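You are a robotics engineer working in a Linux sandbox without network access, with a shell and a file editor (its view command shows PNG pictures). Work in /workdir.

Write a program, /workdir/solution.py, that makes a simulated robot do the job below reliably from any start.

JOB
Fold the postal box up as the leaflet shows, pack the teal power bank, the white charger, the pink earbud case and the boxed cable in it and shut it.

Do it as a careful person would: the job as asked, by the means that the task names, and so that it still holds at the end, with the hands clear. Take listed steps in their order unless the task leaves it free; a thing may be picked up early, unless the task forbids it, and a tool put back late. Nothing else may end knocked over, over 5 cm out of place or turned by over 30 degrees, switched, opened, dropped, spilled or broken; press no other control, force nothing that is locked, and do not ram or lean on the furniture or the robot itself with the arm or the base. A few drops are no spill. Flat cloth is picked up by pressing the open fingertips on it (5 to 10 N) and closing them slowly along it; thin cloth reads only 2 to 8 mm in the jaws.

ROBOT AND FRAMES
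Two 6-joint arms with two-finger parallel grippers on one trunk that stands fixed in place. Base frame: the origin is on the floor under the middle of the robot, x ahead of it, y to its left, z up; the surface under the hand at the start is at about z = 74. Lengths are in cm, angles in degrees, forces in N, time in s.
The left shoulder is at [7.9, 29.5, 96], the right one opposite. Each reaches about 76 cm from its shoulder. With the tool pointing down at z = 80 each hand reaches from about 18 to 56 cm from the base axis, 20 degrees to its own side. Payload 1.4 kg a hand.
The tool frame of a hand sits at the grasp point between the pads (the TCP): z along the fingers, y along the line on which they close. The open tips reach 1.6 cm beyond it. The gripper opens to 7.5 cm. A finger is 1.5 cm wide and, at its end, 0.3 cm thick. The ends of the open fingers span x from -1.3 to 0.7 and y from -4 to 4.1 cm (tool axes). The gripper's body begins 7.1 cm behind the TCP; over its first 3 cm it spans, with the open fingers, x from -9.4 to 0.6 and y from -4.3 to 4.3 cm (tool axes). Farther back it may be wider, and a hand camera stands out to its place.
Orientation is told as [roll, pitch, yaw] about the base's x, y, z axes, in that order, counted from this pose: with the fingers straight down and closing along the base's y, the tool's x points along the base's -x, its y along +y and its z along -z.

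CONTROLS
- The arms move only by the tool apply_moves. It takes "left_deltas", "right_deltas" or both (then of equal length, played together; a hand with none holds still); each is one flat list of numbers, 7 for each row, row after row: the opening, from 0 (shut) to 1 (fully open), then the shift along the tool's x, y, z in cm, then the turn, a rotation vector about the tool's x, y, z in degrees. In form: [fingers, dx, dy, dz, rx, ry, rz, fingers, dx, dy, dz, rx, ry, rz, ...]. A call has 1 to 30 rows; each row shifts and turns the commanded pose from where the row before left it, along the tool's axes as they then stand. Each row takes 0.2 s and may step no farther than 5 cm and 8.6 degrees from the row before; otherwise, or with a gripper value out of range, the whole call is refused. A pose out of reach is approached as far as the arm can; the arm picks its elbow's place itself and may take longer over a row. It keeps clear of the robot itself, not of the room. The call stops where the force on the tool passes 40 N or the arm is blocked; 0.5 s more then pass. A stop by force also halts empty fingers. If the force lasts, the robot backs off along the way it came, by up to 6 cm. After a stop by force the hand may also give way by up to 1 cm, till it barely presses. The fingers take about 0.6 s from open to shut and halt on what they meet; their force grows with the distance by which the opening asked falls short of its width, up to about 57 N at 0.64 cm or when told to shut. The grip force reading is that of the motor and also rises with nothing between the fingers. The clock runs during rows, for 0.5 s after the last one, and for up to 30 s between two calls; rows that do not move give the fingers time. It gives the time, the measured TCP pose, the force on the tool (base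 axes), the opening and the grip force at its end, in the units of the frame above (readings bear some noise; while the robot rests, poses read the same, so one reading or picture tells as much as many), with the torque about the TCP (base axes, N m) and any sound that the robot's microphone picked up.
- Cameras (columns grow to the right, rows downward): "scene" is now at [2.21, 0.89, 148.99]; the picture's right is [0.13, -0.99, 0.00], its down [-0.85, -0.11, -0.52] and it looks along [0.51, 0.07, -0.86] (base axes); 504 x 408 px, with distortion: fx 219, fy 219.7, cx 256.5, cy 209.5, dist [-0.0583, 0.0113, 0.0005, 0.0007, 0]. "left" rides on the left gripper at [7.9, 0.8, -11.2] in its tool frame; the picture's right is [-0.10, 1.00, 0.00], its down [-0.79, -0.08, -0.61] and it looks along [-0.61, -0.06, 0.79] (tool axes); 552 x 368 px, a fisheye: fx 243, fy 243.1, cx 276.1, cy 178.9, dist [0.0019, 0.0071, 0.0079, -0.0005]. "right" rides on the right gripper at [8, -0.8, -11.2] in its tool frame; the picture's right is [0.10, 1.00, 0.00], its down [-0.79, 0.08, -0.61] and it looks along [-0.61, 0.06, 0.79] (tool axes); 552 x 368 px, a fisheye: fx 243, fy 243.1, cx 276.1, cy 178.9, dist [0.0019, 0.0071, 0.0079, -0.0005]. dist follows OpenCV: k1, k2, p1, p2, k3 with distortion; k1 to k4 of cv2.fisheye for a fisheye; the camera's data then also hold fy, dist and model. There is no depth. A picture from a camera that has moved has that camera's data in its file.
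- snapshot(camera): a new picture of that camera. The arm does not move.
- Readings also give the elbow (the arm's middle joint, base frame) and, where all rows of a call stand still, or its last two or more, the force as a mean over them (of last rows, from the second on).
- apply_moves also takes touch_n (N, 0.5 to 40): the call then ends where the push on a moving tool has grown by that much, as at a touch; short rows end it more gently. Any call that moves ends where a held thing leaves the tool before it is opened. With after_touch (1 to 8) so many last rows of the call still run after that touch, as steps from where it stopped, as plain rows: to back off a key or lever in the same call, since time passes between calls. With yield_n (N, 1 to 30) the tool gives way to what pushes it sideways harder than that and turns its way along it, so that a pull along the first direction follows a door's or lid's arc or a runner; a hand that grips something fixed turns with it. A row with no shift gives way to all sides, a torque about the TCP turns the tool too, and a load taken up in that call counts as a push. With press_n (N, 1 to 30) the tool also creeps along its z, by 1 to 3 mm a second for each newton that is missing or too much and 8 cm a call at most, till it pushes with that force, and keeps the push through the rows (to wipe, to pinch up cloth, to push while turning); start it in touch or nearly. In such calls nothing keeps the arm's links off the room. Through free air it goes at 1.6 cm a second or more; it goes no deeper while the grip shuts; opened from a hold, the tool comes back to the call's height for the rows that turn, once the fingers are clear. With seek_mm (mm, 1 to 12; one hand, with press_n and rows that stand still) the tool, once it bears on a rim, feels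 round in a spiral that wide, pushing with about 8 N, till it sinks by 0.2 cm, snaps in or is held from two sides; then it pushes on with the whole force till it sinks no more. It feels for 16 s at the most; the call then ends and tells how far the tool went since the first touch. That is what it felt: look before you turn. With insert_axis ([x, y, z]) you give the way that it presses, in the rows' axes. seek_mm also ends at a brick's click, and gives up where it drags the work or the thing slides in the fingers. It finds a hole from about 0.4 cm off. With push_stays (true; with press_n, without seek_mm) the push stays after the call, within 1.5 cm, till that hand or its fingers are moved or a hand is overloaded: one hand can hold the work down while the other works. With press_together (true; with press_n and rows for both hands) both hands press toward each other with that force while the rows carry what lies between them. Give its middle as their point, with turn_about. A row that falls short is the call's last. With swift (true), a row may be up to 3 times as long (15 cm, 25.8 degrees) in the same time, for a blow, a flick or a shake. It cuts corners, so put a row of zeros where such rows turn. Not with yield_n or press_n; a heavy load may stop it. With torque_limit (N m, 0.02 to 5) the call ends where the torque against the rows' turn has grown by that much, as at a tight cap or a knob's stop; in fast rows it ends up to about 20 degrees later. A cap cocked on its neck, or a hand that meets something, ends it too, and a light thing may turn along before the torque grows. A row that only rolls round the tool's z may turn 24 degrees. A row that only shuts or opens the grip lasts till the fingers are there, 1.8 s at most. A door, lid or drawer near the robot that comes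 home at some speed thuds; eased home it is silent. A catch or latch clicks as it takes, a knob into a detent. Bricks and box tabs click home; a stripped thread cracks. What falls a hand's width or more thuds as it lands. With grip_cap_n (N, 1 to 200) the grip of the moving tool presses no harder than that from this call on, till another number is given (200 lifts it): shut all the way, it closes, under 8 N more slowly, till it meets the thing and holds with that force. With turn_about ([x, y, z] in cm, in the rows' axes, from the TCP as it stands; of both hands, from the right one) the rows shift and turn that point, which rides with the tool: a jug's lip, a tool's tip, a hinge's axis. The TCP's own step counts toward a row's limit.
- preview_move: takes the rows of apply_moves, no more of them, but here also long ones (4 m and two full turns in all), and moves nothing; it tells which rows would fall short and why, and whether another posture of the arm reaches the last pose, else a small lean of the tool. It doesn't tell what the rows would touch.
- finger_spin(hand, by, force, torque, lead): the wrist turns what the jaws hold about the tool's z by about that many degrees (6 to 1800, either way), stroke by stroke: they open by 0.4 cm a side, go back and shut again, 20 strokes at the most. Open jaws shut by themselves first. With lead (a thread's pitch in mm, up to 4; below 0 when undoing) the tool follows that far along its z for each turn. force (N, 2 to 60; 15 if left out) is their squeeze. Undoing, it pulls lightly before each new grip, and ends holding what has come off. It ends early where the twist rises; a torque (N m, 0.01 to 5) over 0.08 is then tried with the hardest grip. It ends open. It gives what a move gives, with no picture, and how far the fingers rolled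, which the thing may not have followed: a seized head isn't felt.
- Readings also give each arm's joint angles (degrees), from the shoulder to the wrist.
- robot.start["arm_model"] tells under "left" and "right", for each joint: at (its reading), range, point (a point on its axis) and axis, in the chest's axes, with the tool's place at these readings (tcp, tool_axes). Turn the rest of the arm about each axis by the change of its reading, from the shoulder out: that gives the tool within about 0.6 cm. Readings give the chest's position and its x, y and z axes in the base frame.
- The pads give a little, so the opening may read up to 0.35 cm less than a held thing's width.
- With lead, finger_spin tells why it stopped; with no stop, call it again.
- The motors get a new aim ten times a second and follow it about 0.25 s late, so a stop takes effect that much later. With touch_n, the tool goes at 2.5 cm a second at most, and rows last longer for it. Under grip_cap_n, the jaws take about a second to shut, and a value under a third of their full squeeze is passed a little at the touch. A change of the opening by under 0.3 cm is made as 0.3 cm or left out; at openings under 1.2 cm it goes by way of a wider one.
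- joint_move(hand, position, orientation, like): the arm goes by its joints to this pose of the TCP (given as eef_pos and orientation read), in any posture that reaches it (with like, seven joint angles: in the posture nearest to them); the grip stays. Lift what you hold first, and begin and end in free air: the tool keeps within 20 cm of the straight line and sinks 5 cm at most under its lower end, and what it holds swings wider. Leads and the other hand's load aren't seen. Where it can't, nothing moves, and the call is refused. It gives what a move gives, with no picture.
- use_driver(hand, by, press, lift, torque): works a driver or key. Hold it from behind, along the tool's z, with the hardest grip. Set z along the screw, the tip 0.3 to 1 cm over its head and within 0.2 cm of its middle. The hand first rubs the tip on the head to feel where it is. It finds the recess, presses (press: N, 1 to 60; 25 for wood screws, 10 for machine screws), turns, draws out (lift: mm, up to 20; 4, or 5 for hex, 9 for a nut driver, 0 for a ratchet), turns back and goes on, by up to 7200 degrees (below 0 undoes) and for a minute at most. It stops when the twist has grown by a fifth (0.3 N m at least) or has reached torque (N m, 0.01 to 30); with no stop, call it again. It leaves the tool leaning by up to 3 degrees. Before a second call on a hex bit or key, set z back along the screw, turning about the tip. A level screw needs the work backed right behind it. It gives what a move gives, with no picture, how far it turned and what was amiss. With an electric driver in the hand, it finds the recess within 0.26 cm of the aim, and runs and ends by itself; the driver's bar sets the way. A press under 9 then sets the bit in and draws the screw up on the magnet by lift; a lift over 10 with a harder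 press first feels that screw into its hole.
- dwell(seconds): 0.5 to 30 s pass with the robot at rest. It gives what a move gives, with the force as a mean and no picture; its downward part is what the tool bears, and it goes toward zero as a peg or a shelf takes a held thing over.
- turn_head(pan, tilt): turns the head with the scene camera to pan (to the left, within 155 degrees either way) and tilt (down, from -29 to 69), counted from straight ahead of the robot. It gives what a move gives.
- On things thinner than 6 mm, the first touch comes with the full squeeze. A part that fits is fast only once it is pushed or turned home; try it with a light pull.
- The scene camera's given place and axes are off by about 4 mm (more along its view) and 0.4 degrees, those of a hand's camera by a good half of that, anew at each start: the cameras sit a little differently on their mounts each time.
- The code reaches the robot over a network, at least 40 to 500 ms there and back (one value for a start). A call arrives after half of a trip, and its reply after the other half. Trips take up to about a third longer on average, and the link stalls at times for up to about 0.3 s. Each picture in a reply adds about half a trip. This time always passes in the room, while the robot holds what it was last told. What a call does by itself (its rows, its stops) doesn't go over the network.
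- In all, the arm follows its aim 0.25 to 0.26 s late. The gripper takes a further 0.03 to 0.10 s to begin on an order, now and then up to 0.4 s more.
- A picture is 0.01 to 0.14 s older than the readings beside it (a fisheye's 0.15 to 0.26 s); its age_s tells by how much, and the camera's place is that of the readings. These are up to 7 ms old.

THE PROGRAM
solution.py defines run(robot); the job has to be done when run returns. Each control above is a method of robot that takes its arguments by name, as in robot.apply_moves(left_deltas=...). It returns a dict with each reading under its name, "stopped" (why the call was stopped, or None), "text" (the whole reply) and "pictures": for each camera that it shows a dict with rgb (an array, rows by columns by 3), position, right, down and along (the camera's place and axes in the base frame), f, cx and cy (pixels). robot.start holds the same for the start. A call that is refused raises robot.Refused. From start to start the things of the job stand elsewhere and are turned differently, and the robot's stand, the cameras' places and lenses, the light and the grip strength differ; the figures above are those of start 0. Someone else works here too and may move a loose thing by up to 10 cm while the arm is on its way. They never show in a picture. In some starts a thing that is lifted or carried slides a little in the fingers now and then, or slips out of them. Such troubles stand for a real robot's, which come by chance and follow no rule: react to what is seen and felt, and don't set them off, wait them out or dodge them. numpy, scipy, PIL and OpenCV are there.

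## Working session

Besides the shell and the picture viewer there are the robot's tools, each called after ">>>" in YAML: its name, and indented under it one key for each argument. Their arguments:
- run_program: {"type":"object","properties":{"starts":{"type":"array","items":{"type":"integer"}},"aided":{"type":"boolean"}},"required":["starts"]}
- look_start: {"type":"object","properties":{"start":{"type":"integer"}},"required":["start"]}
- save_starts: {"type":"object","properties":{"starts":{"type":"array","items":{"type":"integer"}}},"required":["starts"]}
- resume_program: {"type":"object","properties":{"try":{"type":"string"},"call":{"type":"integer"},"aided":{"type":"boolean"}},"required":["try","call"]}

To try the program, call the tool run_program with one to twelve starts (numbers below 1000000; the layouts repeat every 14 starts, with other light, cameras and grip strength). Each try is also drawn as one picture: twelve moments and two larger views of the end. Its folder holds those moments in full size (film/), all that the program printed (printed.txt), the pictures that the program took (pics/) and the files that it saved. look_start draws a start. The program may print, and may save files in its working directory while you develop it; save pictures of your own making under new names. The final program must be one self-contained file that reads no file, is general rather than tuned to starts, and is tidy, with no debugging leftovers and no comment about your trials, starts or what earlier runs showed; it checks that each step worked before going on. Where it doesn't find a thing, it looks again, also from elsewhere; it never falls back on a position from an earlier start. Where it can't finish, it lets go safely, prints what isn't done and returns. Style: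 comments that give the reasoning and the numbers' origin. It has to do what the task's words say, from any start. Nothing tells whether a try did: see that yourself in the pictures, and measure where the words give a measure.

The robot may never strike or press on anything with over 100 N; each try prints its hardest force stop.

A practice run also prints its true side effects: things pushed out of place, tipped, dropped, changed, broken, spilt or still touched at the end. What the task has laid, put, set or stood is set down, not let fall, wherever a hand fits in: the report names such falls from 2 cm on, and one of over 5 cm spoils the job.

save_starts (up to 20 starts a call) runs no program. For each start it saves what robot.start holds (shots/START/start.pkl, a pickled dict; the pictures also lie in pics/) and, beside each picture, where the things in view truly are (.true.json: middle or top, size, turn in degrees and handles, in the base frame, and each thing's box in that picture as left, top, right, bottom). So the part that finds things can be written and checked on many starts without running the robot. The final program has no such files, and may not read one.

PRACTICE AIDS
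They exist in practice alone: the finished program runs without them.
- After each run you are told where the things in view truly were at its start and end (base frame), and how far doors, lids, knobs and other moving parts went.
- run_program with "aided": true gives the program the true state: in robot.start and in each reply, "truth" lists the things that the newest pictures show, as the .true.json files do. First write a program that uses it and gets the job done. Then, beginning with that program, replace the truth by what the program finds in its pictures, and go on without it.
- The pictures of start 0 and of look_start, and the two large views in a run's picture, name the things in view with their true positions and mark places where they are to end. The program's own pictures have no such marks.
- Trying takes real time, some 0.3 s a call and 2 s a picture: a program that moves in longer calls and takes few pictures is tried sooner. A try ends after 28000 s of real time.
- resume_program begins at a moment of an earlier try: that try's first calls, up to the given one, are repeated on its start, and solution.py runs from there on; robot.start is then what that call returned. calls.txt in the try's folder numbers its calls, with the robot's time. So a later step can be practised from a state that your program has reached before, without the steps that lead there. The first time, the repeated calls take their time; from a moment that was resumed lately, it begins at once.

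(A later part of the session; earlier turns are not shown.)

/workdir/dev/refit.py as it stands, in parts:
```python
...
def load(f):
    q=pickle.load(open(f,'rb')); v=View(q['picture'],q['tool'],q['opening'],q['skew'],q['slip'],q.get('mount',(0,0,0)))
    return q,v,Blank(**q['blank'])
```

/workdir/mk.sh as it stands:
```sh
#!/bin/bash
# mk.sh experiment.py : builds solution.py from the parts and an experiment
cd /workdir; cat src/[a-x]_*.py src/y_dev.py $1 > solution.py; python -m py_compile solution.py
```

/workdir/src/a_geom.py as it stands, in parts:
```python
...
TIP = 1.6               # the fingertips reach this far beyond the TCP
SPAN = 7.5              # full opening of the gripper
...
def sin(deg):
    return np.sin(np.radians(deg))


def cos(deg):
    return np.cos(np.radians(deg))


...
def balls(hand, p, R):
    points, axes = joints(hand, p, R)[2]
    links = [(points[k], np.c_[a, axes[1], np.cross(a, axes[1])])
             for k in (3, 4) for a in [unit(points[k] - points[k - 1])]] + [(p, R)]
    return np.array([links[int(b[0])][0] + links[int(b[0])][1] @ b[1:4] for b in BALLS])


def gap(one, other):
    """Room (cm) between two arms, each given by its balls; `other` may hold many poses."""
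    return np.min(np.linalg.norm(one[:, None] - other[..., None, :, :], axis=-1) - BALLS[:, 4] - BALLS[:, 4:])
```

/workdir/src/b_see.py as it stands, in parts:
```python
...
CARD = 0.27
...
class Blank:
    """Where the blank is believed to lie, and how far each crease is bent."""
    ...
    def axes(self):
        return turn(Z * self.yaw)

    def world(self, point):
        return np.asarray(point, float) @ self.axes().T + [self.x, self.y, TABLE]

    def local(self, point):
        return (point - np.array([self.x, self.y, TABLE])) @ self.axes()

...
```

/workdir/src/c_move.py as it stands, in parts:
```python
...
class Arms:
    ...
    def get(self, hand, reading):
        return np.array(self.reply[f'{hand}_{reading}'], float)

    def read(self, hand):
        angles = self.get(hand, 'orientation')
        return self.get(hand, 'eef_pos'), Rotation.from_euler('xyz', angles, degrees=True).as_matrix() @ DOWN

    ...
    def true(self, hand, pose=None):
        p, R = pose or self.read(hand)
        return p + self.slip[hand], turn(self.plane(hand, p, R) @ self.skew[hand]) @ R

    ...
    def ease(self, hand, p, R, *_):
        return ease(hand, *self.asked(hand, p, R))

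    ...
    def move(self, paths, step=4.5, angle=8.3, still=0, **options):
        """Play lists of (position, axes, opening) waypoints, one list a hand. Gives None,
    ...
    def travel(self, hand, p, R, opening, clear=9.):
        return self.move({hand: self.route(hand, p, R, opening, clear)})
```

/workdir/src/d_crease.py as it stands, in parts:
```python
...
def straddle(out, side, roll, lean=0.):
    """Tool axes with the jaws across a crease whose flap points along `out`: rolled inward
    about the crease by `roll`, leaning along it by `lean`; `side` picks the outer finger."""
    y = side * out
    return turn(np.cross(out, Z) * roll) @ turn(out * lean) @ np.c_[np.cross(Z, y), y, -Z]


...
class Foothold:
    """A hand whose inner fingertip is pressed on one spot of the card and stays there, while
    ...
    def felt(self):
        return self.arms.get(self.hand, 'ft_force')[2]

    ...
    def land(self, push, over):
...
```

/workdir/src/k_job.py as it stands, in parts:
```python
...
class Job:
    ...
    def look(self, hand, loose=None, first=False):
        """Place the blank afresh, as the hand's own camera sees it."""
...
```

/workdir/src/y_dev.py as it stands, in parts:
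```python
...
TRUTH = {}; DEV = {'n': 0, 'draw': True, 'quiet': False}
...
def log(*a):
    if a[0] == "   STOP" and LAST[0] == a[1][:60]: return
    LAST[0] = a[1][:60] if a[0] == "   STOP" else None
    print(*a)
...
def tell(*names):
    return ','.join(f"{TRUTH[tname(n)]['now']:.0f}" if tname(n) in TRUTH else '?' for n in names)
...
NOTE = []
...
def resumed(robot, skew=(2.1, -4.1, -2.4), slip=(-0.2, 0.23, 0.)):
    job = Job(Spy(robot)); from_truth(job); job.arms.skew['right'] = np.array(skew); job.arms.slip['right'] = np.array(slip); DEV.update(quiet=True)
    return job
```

```bash
cd /workdir; cat src/y_dev.py; cat tmp/e.py; tail -5 runs/052_start0/calls.txt; tail -30 runs/052_start0/printed.txt
```

```text
np.set_printoptions(suppress=True, linewidth=200)
TRUTH = {}; DEV = {'n': 0, 'draw': True, 'quiet': False}
LAST = [None]
def log(*a):
    if a[0] == "   STOP" and LAST[0] == a[1][:60]: return
    LAST[0] = a[1][:60] if a[0] == "   STOP" else None
    print(*a)
def tname(n):
    return {'tuck': 'lid flap', 'floor': ''}.get(n, n.replace('near', 'right').replace('far', 'left').replace('wing', 'lid wing'))
def tell(*names):
    return ','.join(f"{TRUTH[tname(n)]['now']:.0f}" if tname(n) in TRUTH else '?' for n in names)
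def tall(tag=''):
    b = TRUTH.get('postal box')
    log('  ', tag, b and (b['centre'], round(b['yaw'] % 360 - 180), b['tilt']), {n: round(TRUTH[tname(n)]['now']) for n in PANELS if tname(n) in TRUTH and abs(TRUTH[tname(n)]['now']) > 1})
class Spy:
    def __init__(s, r): s.r = r; s.start = r.start; s.Refused = r.Refused; s.take(r.start); s.calls = 0
    def take(s, rd):
        tr = rd.get('truth') or []
        for t in tr['things'] if isinstance(tr, dict) else tr: TRUTH[t['name'].replace('postal box ', '')] = t
        for l in rd.get('text', '').split('\n'):
            if 'sound' in l or 'click' in l or 'thud' in l: log('   HEARD', l[:100])
        return rd
    def __getattr__(s, k):
        def f(**kw):
            s.calls += 1
            return s.take(getattr(s.r, k)(**kw))
        return f
def drawn(view, blank):
    im = view.rgb[:, :, ::-1].astype(np.uint8).copy()
    for p, _, _ in blank.rims():
        for q in view.project(p):
            if abs(q).max() < 2000: cv2.circle(im, (int(round(q[0])), int(round(q[1]))), 0, (255, 120, 0), -1)
    keep, face, uv, ac, wd = marks(view, blank); miss, found = match(view, uv, ac, wd, 3)
    for q, m, f in zip(uv, miss, found): cv2.circle(im, (int(round(q[0])), int(round(q[1]))), 1, (0, 255, 0) if f and abs(m) < 1.5 else (0, 0, 255), -1)
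    return im
def seen(cam, view, blank, share, loose=None):
    import pickle
    DEV['n'] += 1; b = TRUTH.get('postal box')
    err = (np.array([blank.x, blank.y, blank.yaw]) - [*b['centre'][:2], b['yaw'] % 360 - 180]).round(1) if b else ''
    if not DEV['quiet'] or share < 0.6:
        log(f"  v{DEV['n']} {cam[0]} {share:.2f} at {blank.x:.1f},{blank.y:.1f},{blank.yaw:.0f} err{err}", *([view.skew.round(1), view.slip.round(1)] if view.tool else []),
            *[f'{n} {blank.bent[n]:.0f}/{tell(n)}' for n in loose or {}])
    if DEV['draw']:
        cv2.imwrite(f"v{DEV['n']:03d}.jpg", drawn(view, blank))
        pickle.dump(dict(picture=view.picture, tool=view.tool, opening=view.opening, skew=view.skew, slip=view.slip, mount=view.mount, blank=vars(blank), loose=loose,
                         truth={n: TRUTH[tname(n)]['now'] for n in PANELS if tname(n) in TRUTH}, box=b), open(f"v{DEV['n']:03d}.pkl", 'wb'))
def from_truth(job):
    for c in ('scene', 'left', 'right'): job.robot.snapshot(camera=c)
    b = TRUTH['postal box']
    job.blank = Blank(*b['centre'][:2], b['yaw'] % 360 - 180, {n: TRUTH[tname(n)]['now'] if tname(n) in TRUTH else 0. for n in PANELS})

def probe(job, hand, name, crease, L, side):
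    if not DEV.get('probe'): return ''
    a = job.arms; v = a.view(hand); th = TRUTH[tname(name)]['now']; out = np.array([*PANELS[name][2], 0.])
    B = Blank(job.blank.x, job.blank.y, job.blank.yaw, {n: TRUTH[tname(n)]['now'] if tname(n) in TRUTH else 0. for n in PANELS})
    B, _ = search(v, B, 3, (0,)); B, sh = fit(v, B, None, skew=2.5, reaches=(14, 9, 5, 3, 3)); DEV['n'] += 1
    p, R = v.tool[0] + v.slip, turn(v.skew) @ v.tool[1]; w = v.opening
    two = lambda q: np.array([(B.local(q) - [*crease, 0]) @ out, B.local(q)[2]])
    A, Bt = two(p + R @ [0, -side * w / 2, TIP]), two(p + R @ [0, side * w / 2, TIP]); e = unit(Bt - A)
    E = np.array([L * cos(th) + .135 * sin(th), .135 + L * sin(th) - .135 * cos(th)]) - Bt
    rd = np.degrees(np.arcsin(side * a.true(hand)[1][2, 1])); cm = np.degrees(np.arcsin(side * a.goal(hand)[1][2, 1]))
    lag = B.axes().T @ (a.read(hand)[0] - a.aimed[hand][0])
    return f"\n        p{DEV['n']} {sh:.2f} th{th:.0f} A{A.round(2)} roll {np.degrees(np.arctan2(e[1], e[0])):.1f} read {rd:.1f} cmd {cm:.1f} edge pen {E @ e:.2f} up {E @ [-e[1], e[0]]:.2f} lag {lag @ out:.2f},{lag[2]:.2f} box {B.x:.2f}"
REC = []
def record(a, hands):
    for h in hands:
        if not a.reply['stopped']: REC.append((h, a.aimed[h], a.read(h), a.get(h, 'joint angles'), a.get(h, 'ft_force'), a.get(h, 'ft_torque')))
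def dump():
    import pickle; pickle.dump(REC, open('rec.pkl', 'wb'))
NOTE = []
def note(foot):
    a, h = foot.arms, foot.hand
    if not DEV.get('steps', True): NOTE.append(''); return
    a.robot.snapshot(camera=h)
    NOTE.append(f"r{foot.roll:.0f}:{tell(*DEV['flap'].split(','))} S{foot.squeeze():.0f} w{a.get(h, 'gripper_width'):.1f}" + (f" N{foot.felt():.0f}" if abs(foot.felt() - foot.push) > 4 else ''))
def cheat(job):
    job.robot.snapshot(camera='right')
    for n in PANELS:
        if tname(n) in TRUTH: job.blank.bent[n] = TRUTH[tname(n)]['now']

def stopnote(t):
    import inspect
    if 'as much as' in t: return
    who = '<'.join(f.function for f in inspect.stack()[2:5])
    t = t.replace('out of reach, approached as far as the arm can', 'OOR').replace('(1 is at the shoulder)', '').replace('the force on the tool passed its limit at', 'force').split('(the readings')[0]
    log('   STOP', who + ' ' + t[:110]); DEV['stops'] = DEV.get('stops', 0) + 1
    if DEV['stops'] > DEV.get('maxstops', 2): log(*NOTE); raise SystemExit

def resumed(robot, skew=(2.1, -4.1, -2.4), slip=(-0.2, 0.23, 0.)):
    job = Job(Spy(robot)); from_truth(job); job.arms.skew['right'] = np.array(skew); job.arms.slip['right'] = np.array(slip); DEV.update(quiet=True)
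    return job
def run(robot):
    job = resumed(robot)
    for k in range(3):
        job.inspect('inner wall', spread=0.1, inward=2)
        if job.blank.bent['inner wall'] + job.blank.bent['wall top'] > 17: break
        job.stroke('inner wall')
    for n in ('near front ear', 'far front ear'):
        job.inspect(n.split()[0] + ' side', spread=0.1, inward=9)
        job.fold_ear(n)
    job.inspect('inner wall', spread=0.1, inward=2); tall()
875 638.2 s apply_moves
876 640.4 s apply_moves
877 640.5 s snapshot
878 641.7 s dwell
879 641.8 s snapshot
inner wall from 0.0 d1.0 z0.0 (-1.2) (-1.8) (-1.5) (-1.4) (-1.4) (-1.5) r-2:0,0 S0 w6.5 r-2:1,0 S9 w5.9 r-2:1,0 S9 w5.9 r-2:1,0 S7 w5.5 r-2:1,0 S12 w5.3 r4:5,4 S11 w5.3 N20~6; r10:8,8 S11 w5.3 N20~12; r16:12,11 S10 w5.3 N20~19; r20:14,13 S9 w5.2 N20~23; r23:17,14 S9 w5.2~27; r27:21,14 S8 w5.2 N20~30; r30:25,14 S7 w5.2 N19~34; r34:28,14 S7 w5.2 N19~38; r37:32,14 S4 w5.1 N17~42; peak 42
inner wall from 8.4 d2.2 z0.1 r-2:10,-1 S-1 w7.5 r-2:10,-1 S2 w7.0 r-2:10,-1 S0 w7.0 r-2:10,-1 S13 w6.9 r4:15,2 S11 w6.9 N19~16; r10:20,6 S8 w6.8 N20~25; r13:23,8 S5 w6.7 N20~30; r17:27,9 S3 w6.6~35; r19:29,11 S8 w6.5~38; r23:32,12 S4 w6.4~43; r26:36,12 S4 w6.3 N19~49; r30:38,12 S4 w6.3 N18~55; r32:40,12 S5 w6.0 N18~56; r36:44,12 S3 w6.0 N20~62; r39:19,-0 S-2 w5.9 N16~68; r42:19,-0 S5 w5.7 N17~70; r45:19,-0 S3 w5.7 N16~78; peak 78
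near front ear side 1 7 -37 z0.0 r2:-0,82 S-3 w6.6 N23 r2:7,87 S-2 w5.6 r2:20,88 S-1 w4.5 r2:34,88 S0 w3.5 r3:52,87 S-2 w2.7 r7:69,87 S-2 w2.4 r10:88,87 S-1 w2.8 r13:102,83 S-2 w3.7 r15:114,79 S1 w4.7 r17:125,74 S2 w5.6 r18:132,72 S2 w6.4 r19:141,70 S1 w7.2 -> 76,71
far front ear side -1 -58 12 z0.1 r2:2,80 S-3 w6.6 r2:10,85 S-1 w5.6 r2:24,88 S0 w4.6 r2:40,88 S-1 w3.5 r3:55,86 S1 w2.8 r7:73,86 S-2 w2.4 r10:91,85 S-2 w2.8 r13:104,80 S2 w3.8 r15:116,77 S-2 w4.6 r17:126,73 S-2 w5.6 r18:134,70 S-2 w6.3 N14 r19:142,68 S-4 w7.2 -> 75,70
    ([37.8, -17.5, 74.1], 0, 0) {'wall top': 15, 'near side': 71, 'near front ear': 76, 'far side': 70, 'far front ear': 75}
```

```bash
cd /workdir; ls runs/052_start0 runs/052_start0/film; cat dev/e_twohand.py; cat dev/sheet.py; ls start0 start0/pics
```

```text
runs/052_start0:
calls.txt
film
film.png
pics
printed.txt
solution.py
v001.jpg
v001.pkl
v002.jpg
v002.pkl
v003.jpg
v003.pkl
v004.jpg
v004.pkl
v005.jpg
v005.pkl
v006.jpg
v006.pkl

runs/052_start0/film:
00_515s.png
01_515s.png
02_515s.png
03_543s.png
04_543s.png
05_572s.png
06_572s.png
07_602s.png
08_602s.png
09_634s.png
10_634s.png
11_642s.png
def best_hold(job, hand, spot, others):
    other = 'left' if hand == 'right' else 'right'
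    O = np.array([balls(other, p, R) for p, R, *_ in others]); tip = job.blank.world([*spot, CARD]); best = None
    home = np.degrees(np.arctan2(*(SHOULDER[hand] - tip)[1::-1]))
    for lean in (20, 30, 38):
        for way in range(-60, 61, 20):
            for spin in range(-90, 91, 30):
                R = turn(np.cross(Z, [cos(home + way), sin(home + way), 0]) * lean) @ turn(Z * (home + 180 + spin)) @ DOWN
                p = tip - TIP * R[:, 2]; s = min(ease(hand, p, R) / 2, joints(hand, p, R)[1], gap(balls(hand, p, R), O), 8) - lean / 30
                if best is None or s > best[0]: best = s, R, (lean, way, spin)
    log('best', round(best[0], 1), best[2]); return best[1]

def hold(job, hand, spot, others, force=25):
    a = job.arms; R = best_hold(job, hand, spot, others)
    at = lambda z: (job.blank.world([*spot, CARD + z]) - TIP * R[:, 2], R, 0)
    a.travel(hand, *at(1.5))
    a.move({hand: [at(-1.5)]}, step=0.3, touch_n=5)
    a.move({hand: [(*a.goal(hand), 0)]}, still=8, press_n=force, insert_axis=[float(x) for x in a.goal(hand)[1].T @ -Z], push_stays=True)
    a.aimed[hand] = a.read(hand)
    log('hold', job.blank.local(a.tip(hand)).round(2), a.get(hand, 'ft_force'))

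def trial(job, name, crease, L, along, kind, lean, S, hs, down=4, hand='right', side=1, dry=False):
    a = job.arms; out = np.array([*PANELS[name][2], 0.]); axis = np.cross(out, Z)
    if kind == 'pad': R0, w, off = straddle(out, side, -lean), SPAN, np.array([0, side * SPAN / 2, TIP])
    if kind == 'back': R0, w, off = straddle(out, side, -lean), 0, np.array([0, -side * 0.28, TIP])
    if kind == 'edge': R0, w, off = turn(axis * -lean) @ np.c_[out, np.cross(out, Z), -Z], 0, np.array([-1.0, 0, TIP])
    def at(o, z, F=0 * Z, w=w):
        B = job.blank; R = B.axes() @ R0; pt = B.world(np.array([*crease, z]) + axis * along + out * o)
        return (*pushing(hand, pt - R @ off, R, pt, B.axes() @ F), w)
    if dry: return [at(L + 1, 4), at(L, 0, -out * S)]
    a.move({hand: [at(L + 1, 4, w=SPAN)]}) ; job.look(hand)
    a.move({hand: [at(L + 1, 1)]}, still=1)
    a.move({hand: [at(L + 0.6, 0.1)]}, step=0.3)
    z = 0.1
    for _ in range(8):
        f = a.get(hand, 'ft_force')[2]
        if f > down: break
        z -= 0.15; a.move({hand: [at(L + 0.6, z)]})
    z0 = z + f / 30
    path = [at(L, z0, -out * S * k - Z * down) for k in (0.3, 0.7, 1, 1)]
    a.move({hand: path}); F1 = a.get(hand, 'ft_force'); t1 = job.blank.local(a.true(hand)[0] + a.true(hand)[1] @ off)
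    a.move({hand: [at(np.sqrt(L * L - h * h), z0 + h, -out * S + Z * 1) for h in hs]})
    job.robot.snapshot(camera=hand); t2 = job.blank.local(a.true(hand)[0] + a.true(hand)[1] @ off)
    log(kind, lean, S, hs, f'z0 {z0:.2f}', F1.round(), t1[[0, 2]].round(2), '->', tell(name), a.get(hand, 'ft_force').round(), t2[[0, 2]].round(2), TRUTH['postal box']['centre'][:2])
    a.move({hand: [at(L + 1.5, z0 + hs[-1]), at(L + 1.5, 3)]})

def run(robot):
    job = Job(Spy(robot)); job.find_blank(); job.look('right', first=True); job.look('left', first=True); DEV.update(quiet=True)
    job.arms.travel('right', job.blank.world([-12, -3, 6]), job.blank.axes() @ straddle(-X, 1, 0), SPAN)
    hold(job, 'left', (5, 0), trial(job, 'near side', (-9.15, 0), 4.85, -1, 'pad', 4, 12, (), dry=True))
    for kind, lean, S, hs in [('pad', 4, 8, (0.4, 1.0)), ('pad', 4, 12, (0.4, 1.0)), ('pad', 8, 10, (0.4, 1.0)), ('pad', 4, 10, (1.0,)), ('back', 12, 10, (0.4, 1.0)), ('back', 0, 10, (0.4, 1.0)), ('edge', 0, 10, (0.4, 1.0)), ('edge', 25, 10, (0.4, 1.0))]:
        trial(job, 'near side', (-9.15, 0), 4.85, -1, kind, lean, S, hs)
    dump()
import sys, cv2, numpy as np
def sheet(fs,out,cols=3,sc=1.0):
    ims=[]
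    for f in fs:
        im=cv2.imread(f) if isinstance(f,str) else f
        im=cv2.resize(im,None,fx=sc,fy=sc,interpolation=cv2.INTER_AREA if sc<1 else cv2.INTER_CUBIC)
        if isinstance(f,str): cv2.putText(im,f.split('/')[-1][:-4],(4,14),0,0.5,(0,255,255),1)
        ims.append(im)
    h=max(i.shape[0] for i in ims); w=max(i.shape[1] for i in ims); rows=-(-len(ims)//cols)
    S=np.zeros((rows*h,min(cols,len(ims))*w,3),np.uint8)
    for k,i in enumerate(ims): S[k//cols*h:k//cols*h+i.shape[0],k%cols*w:k%cols*w+i.shape[1]]=i
    cv2.imwrite(out,S)
if __name__=='__main__':
    sheet(sys.argv[3:],'/workdir/tmp/o.png',int(sys.argv[1]),float(sys.argv[2]))
start0:
pics

start0/pics:
000_left.json
000_left.png
000_right.json
000_right.png
000_scene.json
000_scene.png
```

View /workdir/runs/052_start0/film.png

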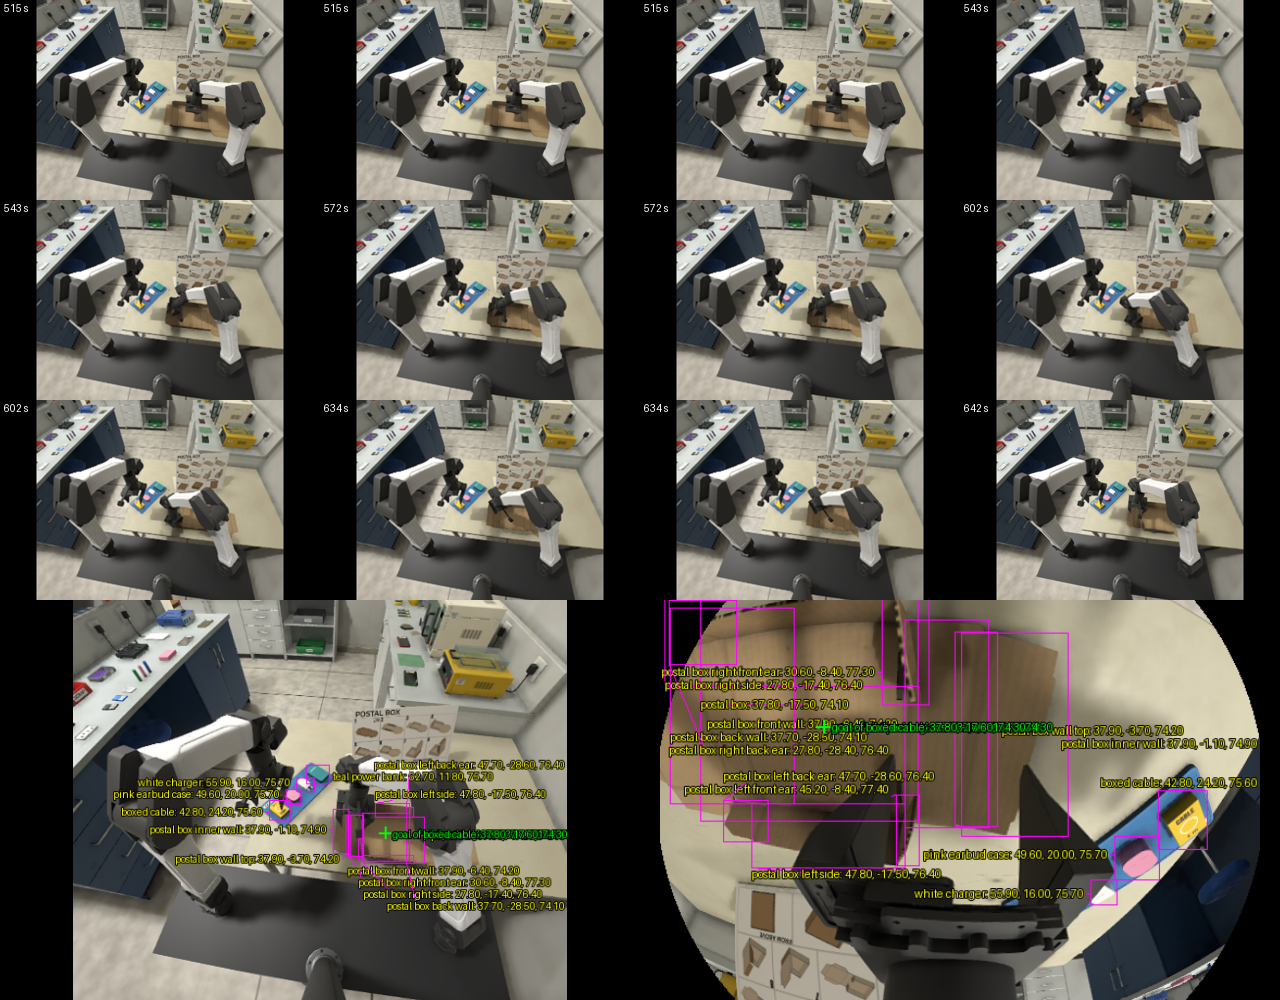

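```bash
cd /workdir; python dev/sheet.py 2 1.1 runs/052_start0/v006.jpg runs/052_start0/v005.jpg; python - <<'E'
import pickle
d=pickle.load(open('runs/052_start0/v006.pkl','rb')); print(d['box']); print(d['truth']); print(d['skew'],d['slip'],d['mount'])
import json,glob
t=json.load(open(sorted(glob.glob('shots/0/pics/*scene*.true.json'))[0]))
for x in (t['things'] if isinstance(t,dict) else t): print({k:v for k,v in x.items() if k!='box'})
E
```

```text
{'name': 'postal box', 'centre': [37.8, -17.5, 74.1], 'size': [18.3, 17.3, 0.3], 'yaw': 180.0, 'tilt': 0, 'foot_top_z': [74.0, 74.3]}
{'front wall': 0.0, 'wall top': 15.2, 'inner wall': -0.6, 'back wall': 0.0, 'lid': 0.0, 'near side': 70.9, 'near front ear': 75.5, 'near back ear': 0.3, 'far side': 69.5, 'far front ear': 75.1, 'far back ear': -0.6}
[ 2.05741927 -4.52156186 -2.80992309] [-0.20710047  0.21496678 -0.18863499] [ 0.00703373 -0.05020454 -0.19388597]
{'name': 'postal box', 'centre': [42.1, -12.9, 74.1], 'size': [18.3, 17.3, 0.3], 'yaw': 176.0, 'tilt': 0, 'foot_top_z': [74.0, 74.3]}
{'name': 'teal power bank', 'centre': [62.7, 11.8, 75.7], 'size': [5.6, 9.2, 2.0], 'yaw': 148.0, 'tilt': 0, 'foot_top_z': [74.7, 76.7]}
{'name': 'postal box inside', 'top': [42.0, -13.1, 74.3], 'size': [15.6, 13.6], 'yaw': 176.0}
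{'name': 'white charger', 'centre': [55.9, 16.0, 75.7], 'size': [3.6, 7.4, 2.0], 'yaw': 148.0, 'tilt': 0, 'foot_top_z': [74.7, 76.7]}
{'name': 'pink earbud case', 'centre': [49.6, 20.0, 75.7], 'size': [4.4, 5.6, 2.1], 'yaw': 148.0, 'tilt': 0, 'foot_top_z': [74.7, 76.8]}
{'name': 'boxed cable', 'centre': [42.8, 24.2, 75.6], 'size': [4.8, 7.0, 1.8], 'yaw': 148.0, 'tilt': 0, 'foot_top_z': [74.7, 76.5]}
{'name': 'postal box right side', 'centre': [30.5, -12.1, 74.1], 'moves': 'turns', 'axis': [0.07, 1.0, 0.0], 'pivot': [32.9, -12.2, 74.1], 'now': 0.0, 'shut_open': [90.0, 0.0]}
{'name': 'postal box right front ear', 'centre': [31.3, -0.9, 74.1], 'handles': [[31.9, 1.4, 74.1]], 'moves': 'turns', 'axis': [1.0, -0.07, 0.0], 'pivot': [31.1, -3.8, 74.1], 'now': -0.0, 'shut_open': [90.0, 0.0]}
{'name': 'postal box front wall', 'centre': [42.8, -1.8, 74.1], 'moves': 'turns', 'axis': [1.0, -0.07, 0.0], 'pivot': [42.7, -4.3, 74.1], 'now': -0.0, 'shut_open': [90.0, 0.0]}
{'name': 'postal box wall top', 'centre': [43.0, 0.9, 74.1], 'moves': 'turns', 'axis': [1.0, -0.07, 0.0], 'pivot': [43.0, 0.5, 74.1], 'now': -0.0, 'shut_open': [90.0, 0.0]}
{'name': 'postal box inner wall', 'centre': [43.2, 3.6, 74.1], 'handles': [[43.3, 5.1, 74.1]], 'moves': 'turns', 'axis': [1.0, -0.07, 0.0], 'pivot': [43.1, 1.2, 74.1], 'now': 0.0, 'shut_open': [90.0, 0.0]}
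{'name': 'postal box right back ear', 'centre': [29.8, -23.1, 74.1], 'handles': [[30.0, -25.1, 74.1]], 'moves': 'turns', 'axis': [-1.0, 0.07, 0.0], 'pivot': [29.9, -20.4, 74.1], 'now': 0.0, 'shut_open': [90.0, 0.0]}
{'name': 'postal box back wall', 'centre': [41.3, -23.9, 74.1], 'moves': 'turns', 'axis': [-1.0, 0.07, 0.0], 'pivot': [41.4, -21.5, 74.1], 'now': -0.0, 'shut_open': [90.0, 0.0]}
{'name': 'work tray', 'centre': [52.9, 18.4, 74.3], 'size': [32.0, 14.0, 0.7], 'yaw': 148.0, 'tilt': 0, 'foot_top_z': [74.0, 74.7]}
{'name': 'postal box left side', 'centre': [53.6, -13.7, 74.1], 'moves': 'turns', 'axis': [-0.07, -1.0, 0.0], 'pivot': [51.2, -13.6, 74.1], 'now': 0.0, 'shut_open': [90.0, 0.0]}
{'name': 'postal box left front ear', 'centre': [54.4, -2.5, 74.1], 'handles': [[53.6, -0.2, 74.1]], 'moves': 'turns', 'axis': [1.0, -0.07, 0.0], 'pivot': [54.2, -5.4, 74.1], 'now': -0.0, 'shut_open': [90.0, 0.0]}
```

View /workdir/tmp/o.png

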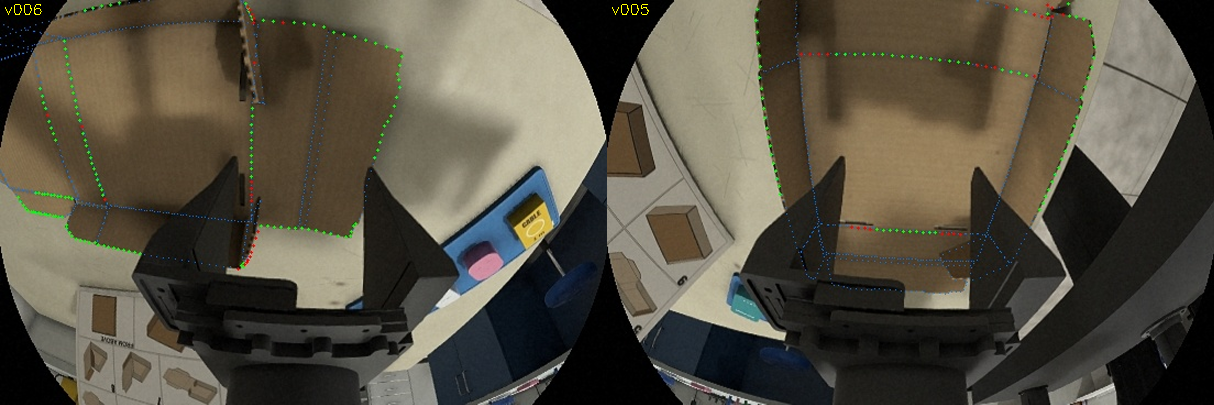

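```bash
cd /workdir; cat > tmp/a.py <<'E'
import sys; exec(''.join(open(f'src/{f}').read() for f in ('a_geom.py','b_see.py','c_move.py','d_crease.py')))
np.set_printoptions(suppress=True,precision=1,linewidth=200)
def at(B,a,z,lean,w,u=-2.5):
    R=B.axes()@straddle(Y,1,-lean); return B.world([u,8.64+a,z])-R@[0,-w/2,TIP],R,w
for B in (Blank(37.8,-17.5,0),Blank(39,-13,-5),Blank(43,-15,0),Blank(39,-20,10)):
  for hv,hr in ((-6,15),(-6,25),(-7,30)):
    R=B.axes()@straddle(Y,1,hr); p=B.world([-2,hv,CARD])-TIP*R[:,2]
    print(B.x,B.y,B.yaw,hv,hr,'ease R %.0f'%ease('right',p,R),[(round(ease('left',*q[:2])),round(gap(balls('left',*q[:2]),balls('right',p,R)),1)) for q in [at(B,*s) for s in [(12,2,45,0),(9,.3,45,0),(0.6,7.5,45,0),(-2.6,6.3,45,4),(-3.2,5.2,27,3.8),(-3,3.4,10,3.2),(-2.4,2,0,2.5),(-0.9,1.5,0,1)]]])
E
python tmp/a.py
```

```text
37.8 -17.5 0 -6 15 ease R 59 [(47, np.float64(25.1)), (49, np.float64(22.1)), (54, np.float64(13.3)), (55, np.float64(12.6)), (59, np.float64(9.3)), (35, np.float64(5.5)), (17, np.float64(3.5)), (21, np.float64(4.2))]
37.8 -17.5 0 -6 25 ease R 59 [(47, np.float64(25.3)), (49, np.float64(22.3)), (54, np.float64(15.2)), (55, np.float64(12.7)), (59, np.float64(11.1)), (35, np.float64(7.4)), (17, np.float64(5.5)), (21, np.float64(6.2))]
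37.8 -17.5 0 -7 30 ease R 58 [(47, np.float64(26.4)), (49, np.float64(23.4)), (54, np.float64(16.3)), (55, np.float64(13.8)), (59, np.float64(13.1)), (35, np.float64(9.4)), (17, np.float64(7.5)), (21, np.float64(8.3))]
39 -13 -5 -6 15 ease R 60 [(44, np.float64(25.1)), (45, np.float64(22.1)), (48, np.float64(13.3)), (49, np.float64(12.6)), (56, np.float64(9.3)), (37, np.float64(5.5)), (25, np.float64(3.5)), (27, np.float64(4.2))]
39 -13 -5 -6 25 ease R 57 [(44, np.float64(25.3)), (45, np.float64(22.3)), (48, np.float64(15.2)), (49, np.float64(12.7)), (56, np.float64(11.1)), (37, np.float64(7.4)), (25, np.float64(5.5)), (27, np.float64(6.2))]
39 -13 -5 -7 30 ease R 57 [(44, np.float64(26.4)), (45, np.float64(23.4)), (48, np.float64(16.3)), (49, np.float64(13.8)), (56, np.float64(13.1)), (37, np.float64(9.4)), (25, np.float64(7.5)), (27, np.float64(8.3))]
43 -15 0 -6 15 ease R 53 [(45, np.float64(25.1)), (46, np.float64(22.1)), (50, np.float64(13.3)), (51, np.float64(12.6)), (52, np.float64(9.3)), (27, np.float64(5.5)), (-4, np.float64(3.5)), (-1, np.float64(4.2))]
43 -15 0 -6 25 ease R 54 [(45, np.float64(25.3)), (46, np.float64(22.3)), (50, np.float64(15.2)), (51, np.float64(12.7)), (52, np.float64(11.1)), (27, np.float64(7.4)), (-4, np.float64(5.5)), (-1, np.float64(6.2))]
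43 -15 0 -7 30 ease R 53 [(45, np.float64(26.4)), (46, np.float64(23.4)), (50, np.float64(16.3)), (51, np.float64(13.8)), (52, np.float64(13.1)), (27, np.float64(9.4)), (-4, np.float64(7.5)), (-1, np.float64(8.3))]
39 -20 10 -6 15 ease R 51 [(46, np.float64(25.1)), (51, np.float64(22.1)), (57, np.float64(13.3)), (56, np.float64(12.6)), (58, np.float64(9.3)), (32, np.float64(5.5)), (-3, np.float64(3.5)), (3, np.float64(4.2))]
39 -20 10 -6 25 ease R 48 [(46, np.float64(25.3)), (51, np.float64(22.3)), (57, np.float64(15.2)), (56, np.float64(12.7)), (58, np.float64(11.1)), (32, np.float64(7.4)), (-3, np.float64(5.5)), (3, np.float64(6.2))]
39 -20 10 -7 30 ease R 44 [(46, np.float64(26.4)), (51, np.float64(23.4)), (57, np.float64(16.3)), (56, np.float64(13.8)), (58, np.float64(13.1)), (32, np.float64(9.4)), (-3, np.float64(7.5)), (3, np.float64(7.8))]
```

```bash
cd /workdir; cat > tmp/e.py <<'E'
def hold(job, hand='right', spot=(-2, -6), roll=25, push=20):
    foot = Foothold(job.arms, hand, job.blank, spot, Y, 1, 0., roll); foot.borne = 1.
    NOTE[:] = ['hold']; DEV['flap'] = 'floor'; DEV['steps'] = False
    foot.land(push, 7); log('hold', foot.depth, foot.felt())
    return foot
def state(job, tag=''):
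    job.robot.snapshot(camera='left'); job.robot.snapshot(camera='right')
    log(tag, tell('front wall', 'wall top', 'inner wall'), '|', tell('near side', 'far side'), '|', tell('near front ear', 'far front ear'), job.arms.get('left', 'ft_force').round(), f"w{job.arms.get('left', 'gripper_width'):.1f} g{job.arms.get('left', 'grip_force'):.0f}", TRUTH['postal box']['centre'][:2], TRUTH['postal box']['tilt'])
def run(robot):
    job = resumed(robot); a = job.arms; DEV['quiet'] = False
    job.look('right')
    foot = hold(job)
    def at(o, z, lean, w, u=-2.5):
        R = job.blank.axes() @ straddle(Y, 1, -lean)
        return job.blank.world([u, 8.64 + o, z]) - R @ [0, -w / 2, TIP], R, w
    a.travel('left', *at(1, 11, 20, SPAN)); job.look('left', first=True)
    a.move({'left': [at(6, 9, 40, SPAN)]}); job.look('left')
    a.move({'left': [at(12, 3, 45, 0)]}, still=2)
    a.move({'left': [at(12, 0.5, 45, 0)]}, step=1); state(job, 'down')
    a.move({'left': [at(8.8, 0.45, 45, 0)]}, step=1); state(job, 'under')
    for ph, r in ((10, 8.6), (25, 8.4), (45, 8.1), (65, 7.8), (85, 7.5)):
        a.move({'left': [at(r * cos(ph), r * sin(ph), 45, 0)]}, step=1); state(job, f'arc{ph}')
    for s in [(-0.6, 7.7, 45, 0), (-1.7, 7.4, 45, 2), (-2.6, 6.5, 45, 4), (-3.2, 5.2, 27, 3.8), (-3.2, 4.2, 18, 3.5), (-3, 3.3, 10, 3.15), (-2.4, 2.0, 5, 2.5), (-1.4, 1.6, 5, 1.5), (-.9, 1.5, 5, 1.0), (-.6, 1.5, 5, .65)]:
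        a.move({'left': [at(*s)]}, step=1); state(job, str(s))
    a.move({'left': [at(-2, 1.5, 5, 3), at(-2, 8, 5, 3)]}, step=1); state(job, 'off')
E
./mk.sh tmp/e.py
```

```text
(no output)
```

>>> resume_program:
  try: "runs/052_start0"
  call: 879
  aided: true

```text
start 0: the program ran to its end; ended at 689 s after 73 calls; force stops 0; side effects: return box is still touched; return box inner is still touched; picture: runs/053_start0/film.png
truly, at the start (base frame, cm): postal box middle [42.1, -12.9, 74.1], turned 176.0 degrees; teal power bank middle [62.7, 11.8, 75.7], turned 148.0 degrees; postal box inside top [42.0, -13.1, 74.3], turned 176.0 degrees; white charger middle [55.9, 16.0, 75.7], turned 148.0 degrees; pink earbud case middle [49.6, 20.0, 75.7], turned 148.0 degrees; boxed cable middle [42.8, 24.2, 75.6], turned 148.0 degrees; postal box right side middle [30.5, -12.1, 74.1], turned to 0.0 degrees (shut 90.0, open 0.0); postal box right front ear middle [31.3, -0.9, 74.1], turned to -0.0 degrees (shut 90.0, open 0.0); postal box front wall middle [42.8, -1.8, 74.1], turned to -0.0 degrees (shut 90.0, open 0.0); postal box wall top middle [43.0, 0.9, 74.1], turned to -0.0 degrees (shut 90.0, open 0.0); postal box inner wall middle [43.2, 3.6, 74.1], turned to 0.0 degrees (shut 90.0, open 0.0); postal box right back ear middle [29.8, -23.1, 74.1], turned to 0.0 degrees (shut 90.0, open 0.0); postal box back wall middle [41.3, -23.9, 74.1], turned to -0.0 degrees (shut 90.0, open 0.0); work tray middle [52.9, 18.4, 74.3], turned 148.0 degrees; postal box left side middle [53.6, -13.7, 74.1], turned to 0.0 degrees (shut 90.0, open 0.0); postal box left front ear middle [54.4, -2.5, 74.1], turned to -0.0 degrees (shut 90.0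, open 0.0)
truly, at the end (base frame, cm): postal box middle [37.7, -17.3, 74.1], turned 180.0 degrees; teal power bank middle [62.7, 11.8, 75.7], turned 148.0 degrees; postal box inside top [37.7, -17.5, 74.3], turned 180.0 degrees; white charger middle [55.9, 16.0, 75.7], turned 148.0 degrees; pink earbud case middle [49.6, 20.0, 75.7], turned 148.0 degrees; boxed cable middle [42.8, 24.2, 75.6], turned 148.0 degrees; postal box inner wall middle [37.8, -10.0, 80.9], turned to 9.0 degrees (shut 90.0, open 0.0); postal box back wall middle [37.7, -28.4, 74.2], turned to 0.2 degrees (shut 90.0, open 0.0); postal box wall top middle [37.8, -8.0, 79.1], turned to 52.6 degrees (shut 90.0, open 0.0); postal box front wall middle [37.8, -8.2, 76.5], turned to 78.5 degrees (shut 90.0, open 0.0); postal box right front ear middle [31.2, -8.8, 77.0], turned to 87.1 degrees (shut 90.0, open 0.0); postal box right back ear middle [28.1, -28.3, 76.5], turned to 0.2 degrees (shut 90.0, open 0.0); postal box right side middle [28.2, -17.3, 76.5], turned to 81.0 degrees (shut 90.0, open 0.0); postal box left front ear middle [44.5, -8.9, 77.0], turned to 87.1 degrees (shut 90.0, open 0.0); postal box left back ear middle [47.2, -28.4, 76.5], turned to -0.6 degrees (shut 90.0, open 0.0); postal box left side middle [47.3, -17.4, 76.5], turned to 80.8 degrees (shut 90.0, open 0.0)
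truly, parts that move: postal box right side turns from 90 (shut) to 0 (open) degrees: 0 at the start, 0 to 88.3 on the way, 81 at the end; postal box right front ear turns from 90 (shut) to 0 (open) degrees: -0 at the start, -0 to 141 on the way, 87.1 at the end; postal box front wall turns from 90 (shut) to 0 (open) degrees: -0 at the start, -0.2 to 96.4 on the way, 78.5 at the end; postal box wall top turns from 90 (shut) to 0 (open) degrees: -0 at the start, -0.1 to 68.9 on the way, 52.6 at the end; postal box inner wall turns from 90 (shut) to 0 (open) degrees: 0 at the start, -1.3 to 18.4 on the way, 9 at the end; postal box right back ear turns from 90 (shut) to 0 (open) degrees: 0 at the start, 0 to 0.3 on the way, 0.2 at the end; postal box back wall turns from 90 (shut) to 0 (open) degrees: -0 at the start, -0.2 to 0.3 on the way, 0.2 at the end; postal box left side turns from 90 (shut) to 0 (open) degrees: 0 at the start, 0 to 88.3 on the way, 80.8 at the end
  v1 r 0.87 at 38.0,-18.0,-1 err[ 0.2 -0.5 -0.9] [ 2.1 -4.4 -2.8] [-0.2  0.2 -0.2]
hold 0.6377777777777778 18.7
  v2 l 0.77 at 37.8,-17.8,-1 err[ 0.  -0.4 -0.9] [ 0.4 -0.9 -2.5] [ 0.  -0.  -0.2]
  v3 l 0.77 at 37.5,-17.9,-1 err[-0.3 -0.5 -1.3] [ 0.3 -1.1 -2.4] [ 0.  -0.  -0.2]
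down -0,15,-1 | 71,70 | 75,75 [0. 0. 1.] w0.0 g39 [37.8, -17.4] 0
under -0,19,1 | 71,70 | 75,75 [0. 2. 1.] w0.0 g39 [37.8, -17.4] 0
arc10 1,24,2 | 71,70 | 75,75 [ 0.  3. -0.] w0.0 g39 [37.8, -17.4] 0
arc25 10,30,4 | 71,70 | 75,75 [ 1.  0. -2.] w0.0 g39 [37.8, -17.4] 0
arc45 19,38,7 | 71,70 | 75,75 [ 0.  2. -1.] w0.0 g38 [37.8, -17.4] 0
arc65 40,42,9 | 71,70 | 75,75 [ 0.  4. -0.] w0.0 g39 [37.8, -17.4] 0
arc85 70,35,6 | 71,70 | 82,81 [-1.  3.  2.] w0.0 g40 [37.8, -17.4] 0
(-0.6, 7.7, 45, 0) 80,32,5 | 71,70 | 86,86 [-1.  3.  1.] w0.0 g38 [37.8, -17.4] 0
(-1.7, 7.4, 45, 2) 88,34,6 | 71,70 | 96,97 [-0.  3.  4.] w2.0 g0 [37.8, -17.4] 0
(-2.6, 6.5, 45, 4) 95,38,8 | 73,72 | 107,108 [-1.  2.  5.] w4.0 g2 [37.8, -17.4] 0
(-3.2, 5.2, 27, 3.8) 96,49,14 | 74,75 | 119,118 [-1.  4.  8.] w4.0 g0 [37.8, -17.4] 0
(-3.2, 4.2, 18, 3.5) 96,52,17 | 75,76 | 122,121 [ 0.  8. 17.] w3.5 g0 [37.8, -17.4] 0
(-3, 3.3, 10, 3.15) 96,54,18 | 77,77 | 125,124 [ 2.  6. 24.] w3.1 g0 [37.8, -17.4] 0
(-2.4, 2.0, 5, 2.5) 96,57,17 | 78,78 | 126,126 [ 2.  5. 29.] w2.5 g1 [37.7, -17.4] 0
(-1.4, 1.6, 5, 1.5) 95,64,10 | 79,79 | 126,126 [ 2.  1. 33.] w1.7 g10 [37.7, -17.4] 0
(-0.9, 1.5, 5, 1.0) 95,67,7 | 79,80 | 128,127 [ 2.  2. 33.] w1.2 g8 [37.7, -17.4] 0
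(-0.6, 1.5, 5, 0.65) 95,69,6 | 80,80 | 129,128 [ 3.  2. 33.] w0.8 g7 [37.7, -17.4] 0
off 78,53,9 | 81,81 | 87,87 [-1.  2.  1.] w3.0 g0 [37.7, -17.3] 0
```

```bash
cd /workdir; tail -2 runs/053_start0/calls.txt; cat >> src/y_dev.py <<'E'
def state(job, tag=''):
    job.robot.snapshot(camera='left'); job.robot.snapshot(camera='right'); a = job.arms
    p, R = a.true('left'); t = job.blank.local(p + R @ [0, -a.get('left', 'gripper_width') / 2, TIP]) - [0, 8.64, 0]
    log(tag, tell('front wall', 'wall top', 'inner wall'), '|', tell('near side', 'far side'), '|', tell('near front ear', 'far front ear'), t[1:].round(1), a.get('left', 'ft_force').round(), f"w{a.get('left', 'gripper_width'):.1f} g{a.get('left', 'grip_force'):.0f}", TRUTH['postal box']['centre'][:2], TRUTH['postal box']['tilt'])
E
cat > tmp/e.py <<'E'
def run(robot):
    job = resumed(robot); a = job.arms; a.skew['left'] = np.array([.3, -1.1, -2.4]); a.slip['left'] = np.array([0, 0, -.2]); job.blank = Blank(37.5, -17.9, -1, job.blank.bent)
    def at(o, z, lean, w, u=-2.5):
        R = job.blank.axes() @ straddle(Y, 1, -lean)
        return job.blank.world([u, 8.64 + o, z]) - R @ [0, -w / 2, TIP], R, w
    state(job)
    for s in [(-2, 9, 20, 3), (-2.5, 8, 20, 3.5), (-3.0, 7, 25, 4), (-3.4, 6, 25, 4), (-3.6, 5, 25, 4), (-3.6, 4, 20, 4), (-3.6, 3, 15, 4), (-3.4, 2.2, 10, 3.6), (-3, 1.8, 10, 3.2)]:
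        a.move({'left': [at(*s)]}, step=1); state(job, str(s))
E
./mk.sh tmp/e.py
```

```text
951 689.2 s snapshot
952 689.4 s snapshot
```

>>> resume_program:
  try: "runs/053_start0"
  call: 952
  aided: true

```text
start 0: the program ran to its end; ended at 702 s after 32 calls; force stops 0; side effects: return box is still touched; return box roll is still touched; picture: runs/054_start0/film.png
truly, at the start (base frame, cm): postal box middle [42.1, -12.9, 74.1], turned 176.0 degrees; teal power bank middle [62.7, 11.8, 75.7], turned 148.0 degrees; postal box inside top [42.0, -13.1, 74.3], turned 176.0 degrees; white charger middle [55.9, 16.0, 75.7], turned 148.0 degrees; pink earbud case middle [49.6, 20.0, 75.7], turned 148.0 degrees; boxed cable middle [42.8, 24.2, 75.6], turned 148.0 degrees; postal box right side middle [30.5, -12.1, 74.1], turned to 0.0 degrees (shut 90.0, open 0.0); postal box right front ear middle [31.3, -0.9, 74.1], turned to -0.0 degrees (shut 90.0, open 0.0); postal box front wall middle [42.8, -1.8, 74.1], turned to -0.0 degrees (shut 90.0, open 0.0); postal box wall top middle [43.0, 0.9, 74.1], turned to -0.0 degrees (shut 90.0, open 0.0); postal box inner wall middle [43.2, 3.6, 74.1], turned to 0.0 degrees (shut 90.0, open 0.0); postal box right back ear middle [29.8, -23.1, 74.1], turned to 0.0 degrees (shut 90.0, open 0.0); postal box back wall middle [41.3, -23.9, 74.1], turned to -0.0 degrees (shut 90.0, open 0.0); work tray middle [52.9, 18.4, 74.3], turned 148.0 degrees; postal box left side middle [53.6, -13.7, 74.1], turned to 0.0 degrees (shut 90.0, open 0.0); postal box left front ear middle [54.4, -2.5, 74.1], turned to -0.0 degrees (shut 90.0, open 0.0)
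truly, at the end (base frame, cm): postal box middle [37.7, -17.3, 74.1], turned 180.0 degrees; teal power bank middle [62.7, 11.8, 75.7], turned 148.0 degrees; postal box inside top [37.7, -17.5, 74.3], turned 180.0 degrees; white charger middle [55.9, 16.0, 75.7], turned 148.0 degrees; pink earbud case middle [49.6, 20.0, 75.7], turned 148.0 degrees; boxed cable middle [42.8, 24.2, 75.6], turned 148.0 degrees; postal box inner wall middle [37.8, -13.2, 79.0], turned to 3.3 degrees (shut 90.0, open 0.0); postal box wall top middle [37.8, -10.6, 78.7], turned to 63.9 degrees (shut 90.0, open 0.0); postal box back wall middle [37.6, -28.4, 74.2], turned to 0.2 degrees (shut 90.0, open 0.0); postal box front wall middle [37.8, -9.4, 76.4], turned to 108.7 degrees (shut 90.0, open 0.0); postal box right front ear middle [28.8, -11.6, 76.9], turned to 153.7 degrees (shut 90.0, open 0.0); postal box right back ear middle [27.5, -28.3, 76.3], turned to 0.2 degrees (shut 90.0, open 0.0); postal box right side middle [27.6, -17.2, 76.3], turned to 65.0 degrees (shut 90.0, open 0.0); postal box left front ear middle [46.8, -11.7, 76.9], turned to 153.7 degrees (shut 90.0, open 0.0); postal box left back ear middle [47.8, -28.4, 76.3], turned to -0.6 degrees (shut 90.0, open 0.0); postal box left side middle [47.9, -17.4, 76.3], turned to 65.0 degrees (shut 90.0, open 0.0)
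truly, parts that move: postal box right side turns from 90 (shut) to 0 (open) degrees: 0 at the start, 0 to 82 on the way, 65 at the end; postal box right front ear turns from 90 (shut) to 0 (open) degrees: -0 at the start, -0 to 153.7 on the way, 153.7 at the end; postal box front wall turns from 90 (shut) to 0 (open) degrees: -0 at the start, -0 to 108.7 on the way, 108.7 at the end; postal box wall top turns from 90 (shut) to 0 (open) degrees: -0 at the start, -0 to 68.9 on the way, 63.9 at the end; postal box inner wall turns from 90 (shut) to 0 (open) degrees: 0 at the start, -0.6 to 18.4 on the way, 3.3 at the end; postal box right back ear turns from 90 (shut) to 0 (open) degrees: 0 at the start, 0 to 0.3 on the way, 0.2 at the end; postal box back wall turns from 90 (shut) to 0 (open) degrees: -0 at the start, -0 to 0.3 on the way, 0.2 at the end; postal box left side turns from 90 (shut) to 0 (open) degrees: 0 at the start, 0 to 81.9 on the way, 65 at the end
 78,53,9 | 81,81 | 87,87 [-2.   8.1] [-1.  1.  1.] w3.0 g0 [37.7, -17.3] 0
(-2, 9, 20, 3) 78,47,8 | 81,81 | 87,87 [-1.7  8.6] [ 2. -0.  0.] w3.0 g0 [37.7, -17.3] 0
(-2.5, 8, 20, 3.5) 79,54,8 | 81,81 | 87,87 [-2.4  8.1] [-2.  1.  2.] w3.5 g0 [37.7, -17.3] 0
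(-3.0, 7, 25, 4) 82,62,12 | 82,82 | 90,91 [-3.2  7.3] [ 1. -0.  5.] w4.0 g0 [37.7, -17.3] 0
(-3.4, 6, 25, 4) 92,56,7 | 82,82 | 101,101 [-4.   7.1] [-1.  2. 11.] w3.9 g0 [37.7, -17.3] 0
(-3.6, 5, 25, 4) 93,61,6 | 82,82 | 111,111 [-4.1  6.9] [ 1.  7. 23.] w3.9 g0 [37.7, -17.3] 0
(-3.6, 4, 20, 4) 96,64,5 | 81,77 | 140,125 [-4.4  6.5] [ 2.  6. 27.] w3.9 g0 [37.7, -17.3] 0
(-3.6, 3, 15, 4) 102,63,4 | 73,73 | 148,148 [-4.9  5.7] [ 1.  5. 28.] w3.9 g0 [37.7, -17.3] 0
(-3.4, 2.2, 10, 3.6) 104,61,3 | 70,70 | 150,150 [-4.8  5. ] [ 1.  4. 30.] w3.6 g0 [37.7, -17.3] 0
(-3, 1.8, 10, 3.2) 108,64,3 | 65,65 | 154,154 [-4.6  4.7] [ 1.  2. 31.] w3.1 g0 [37.7, -17.3] 0
```

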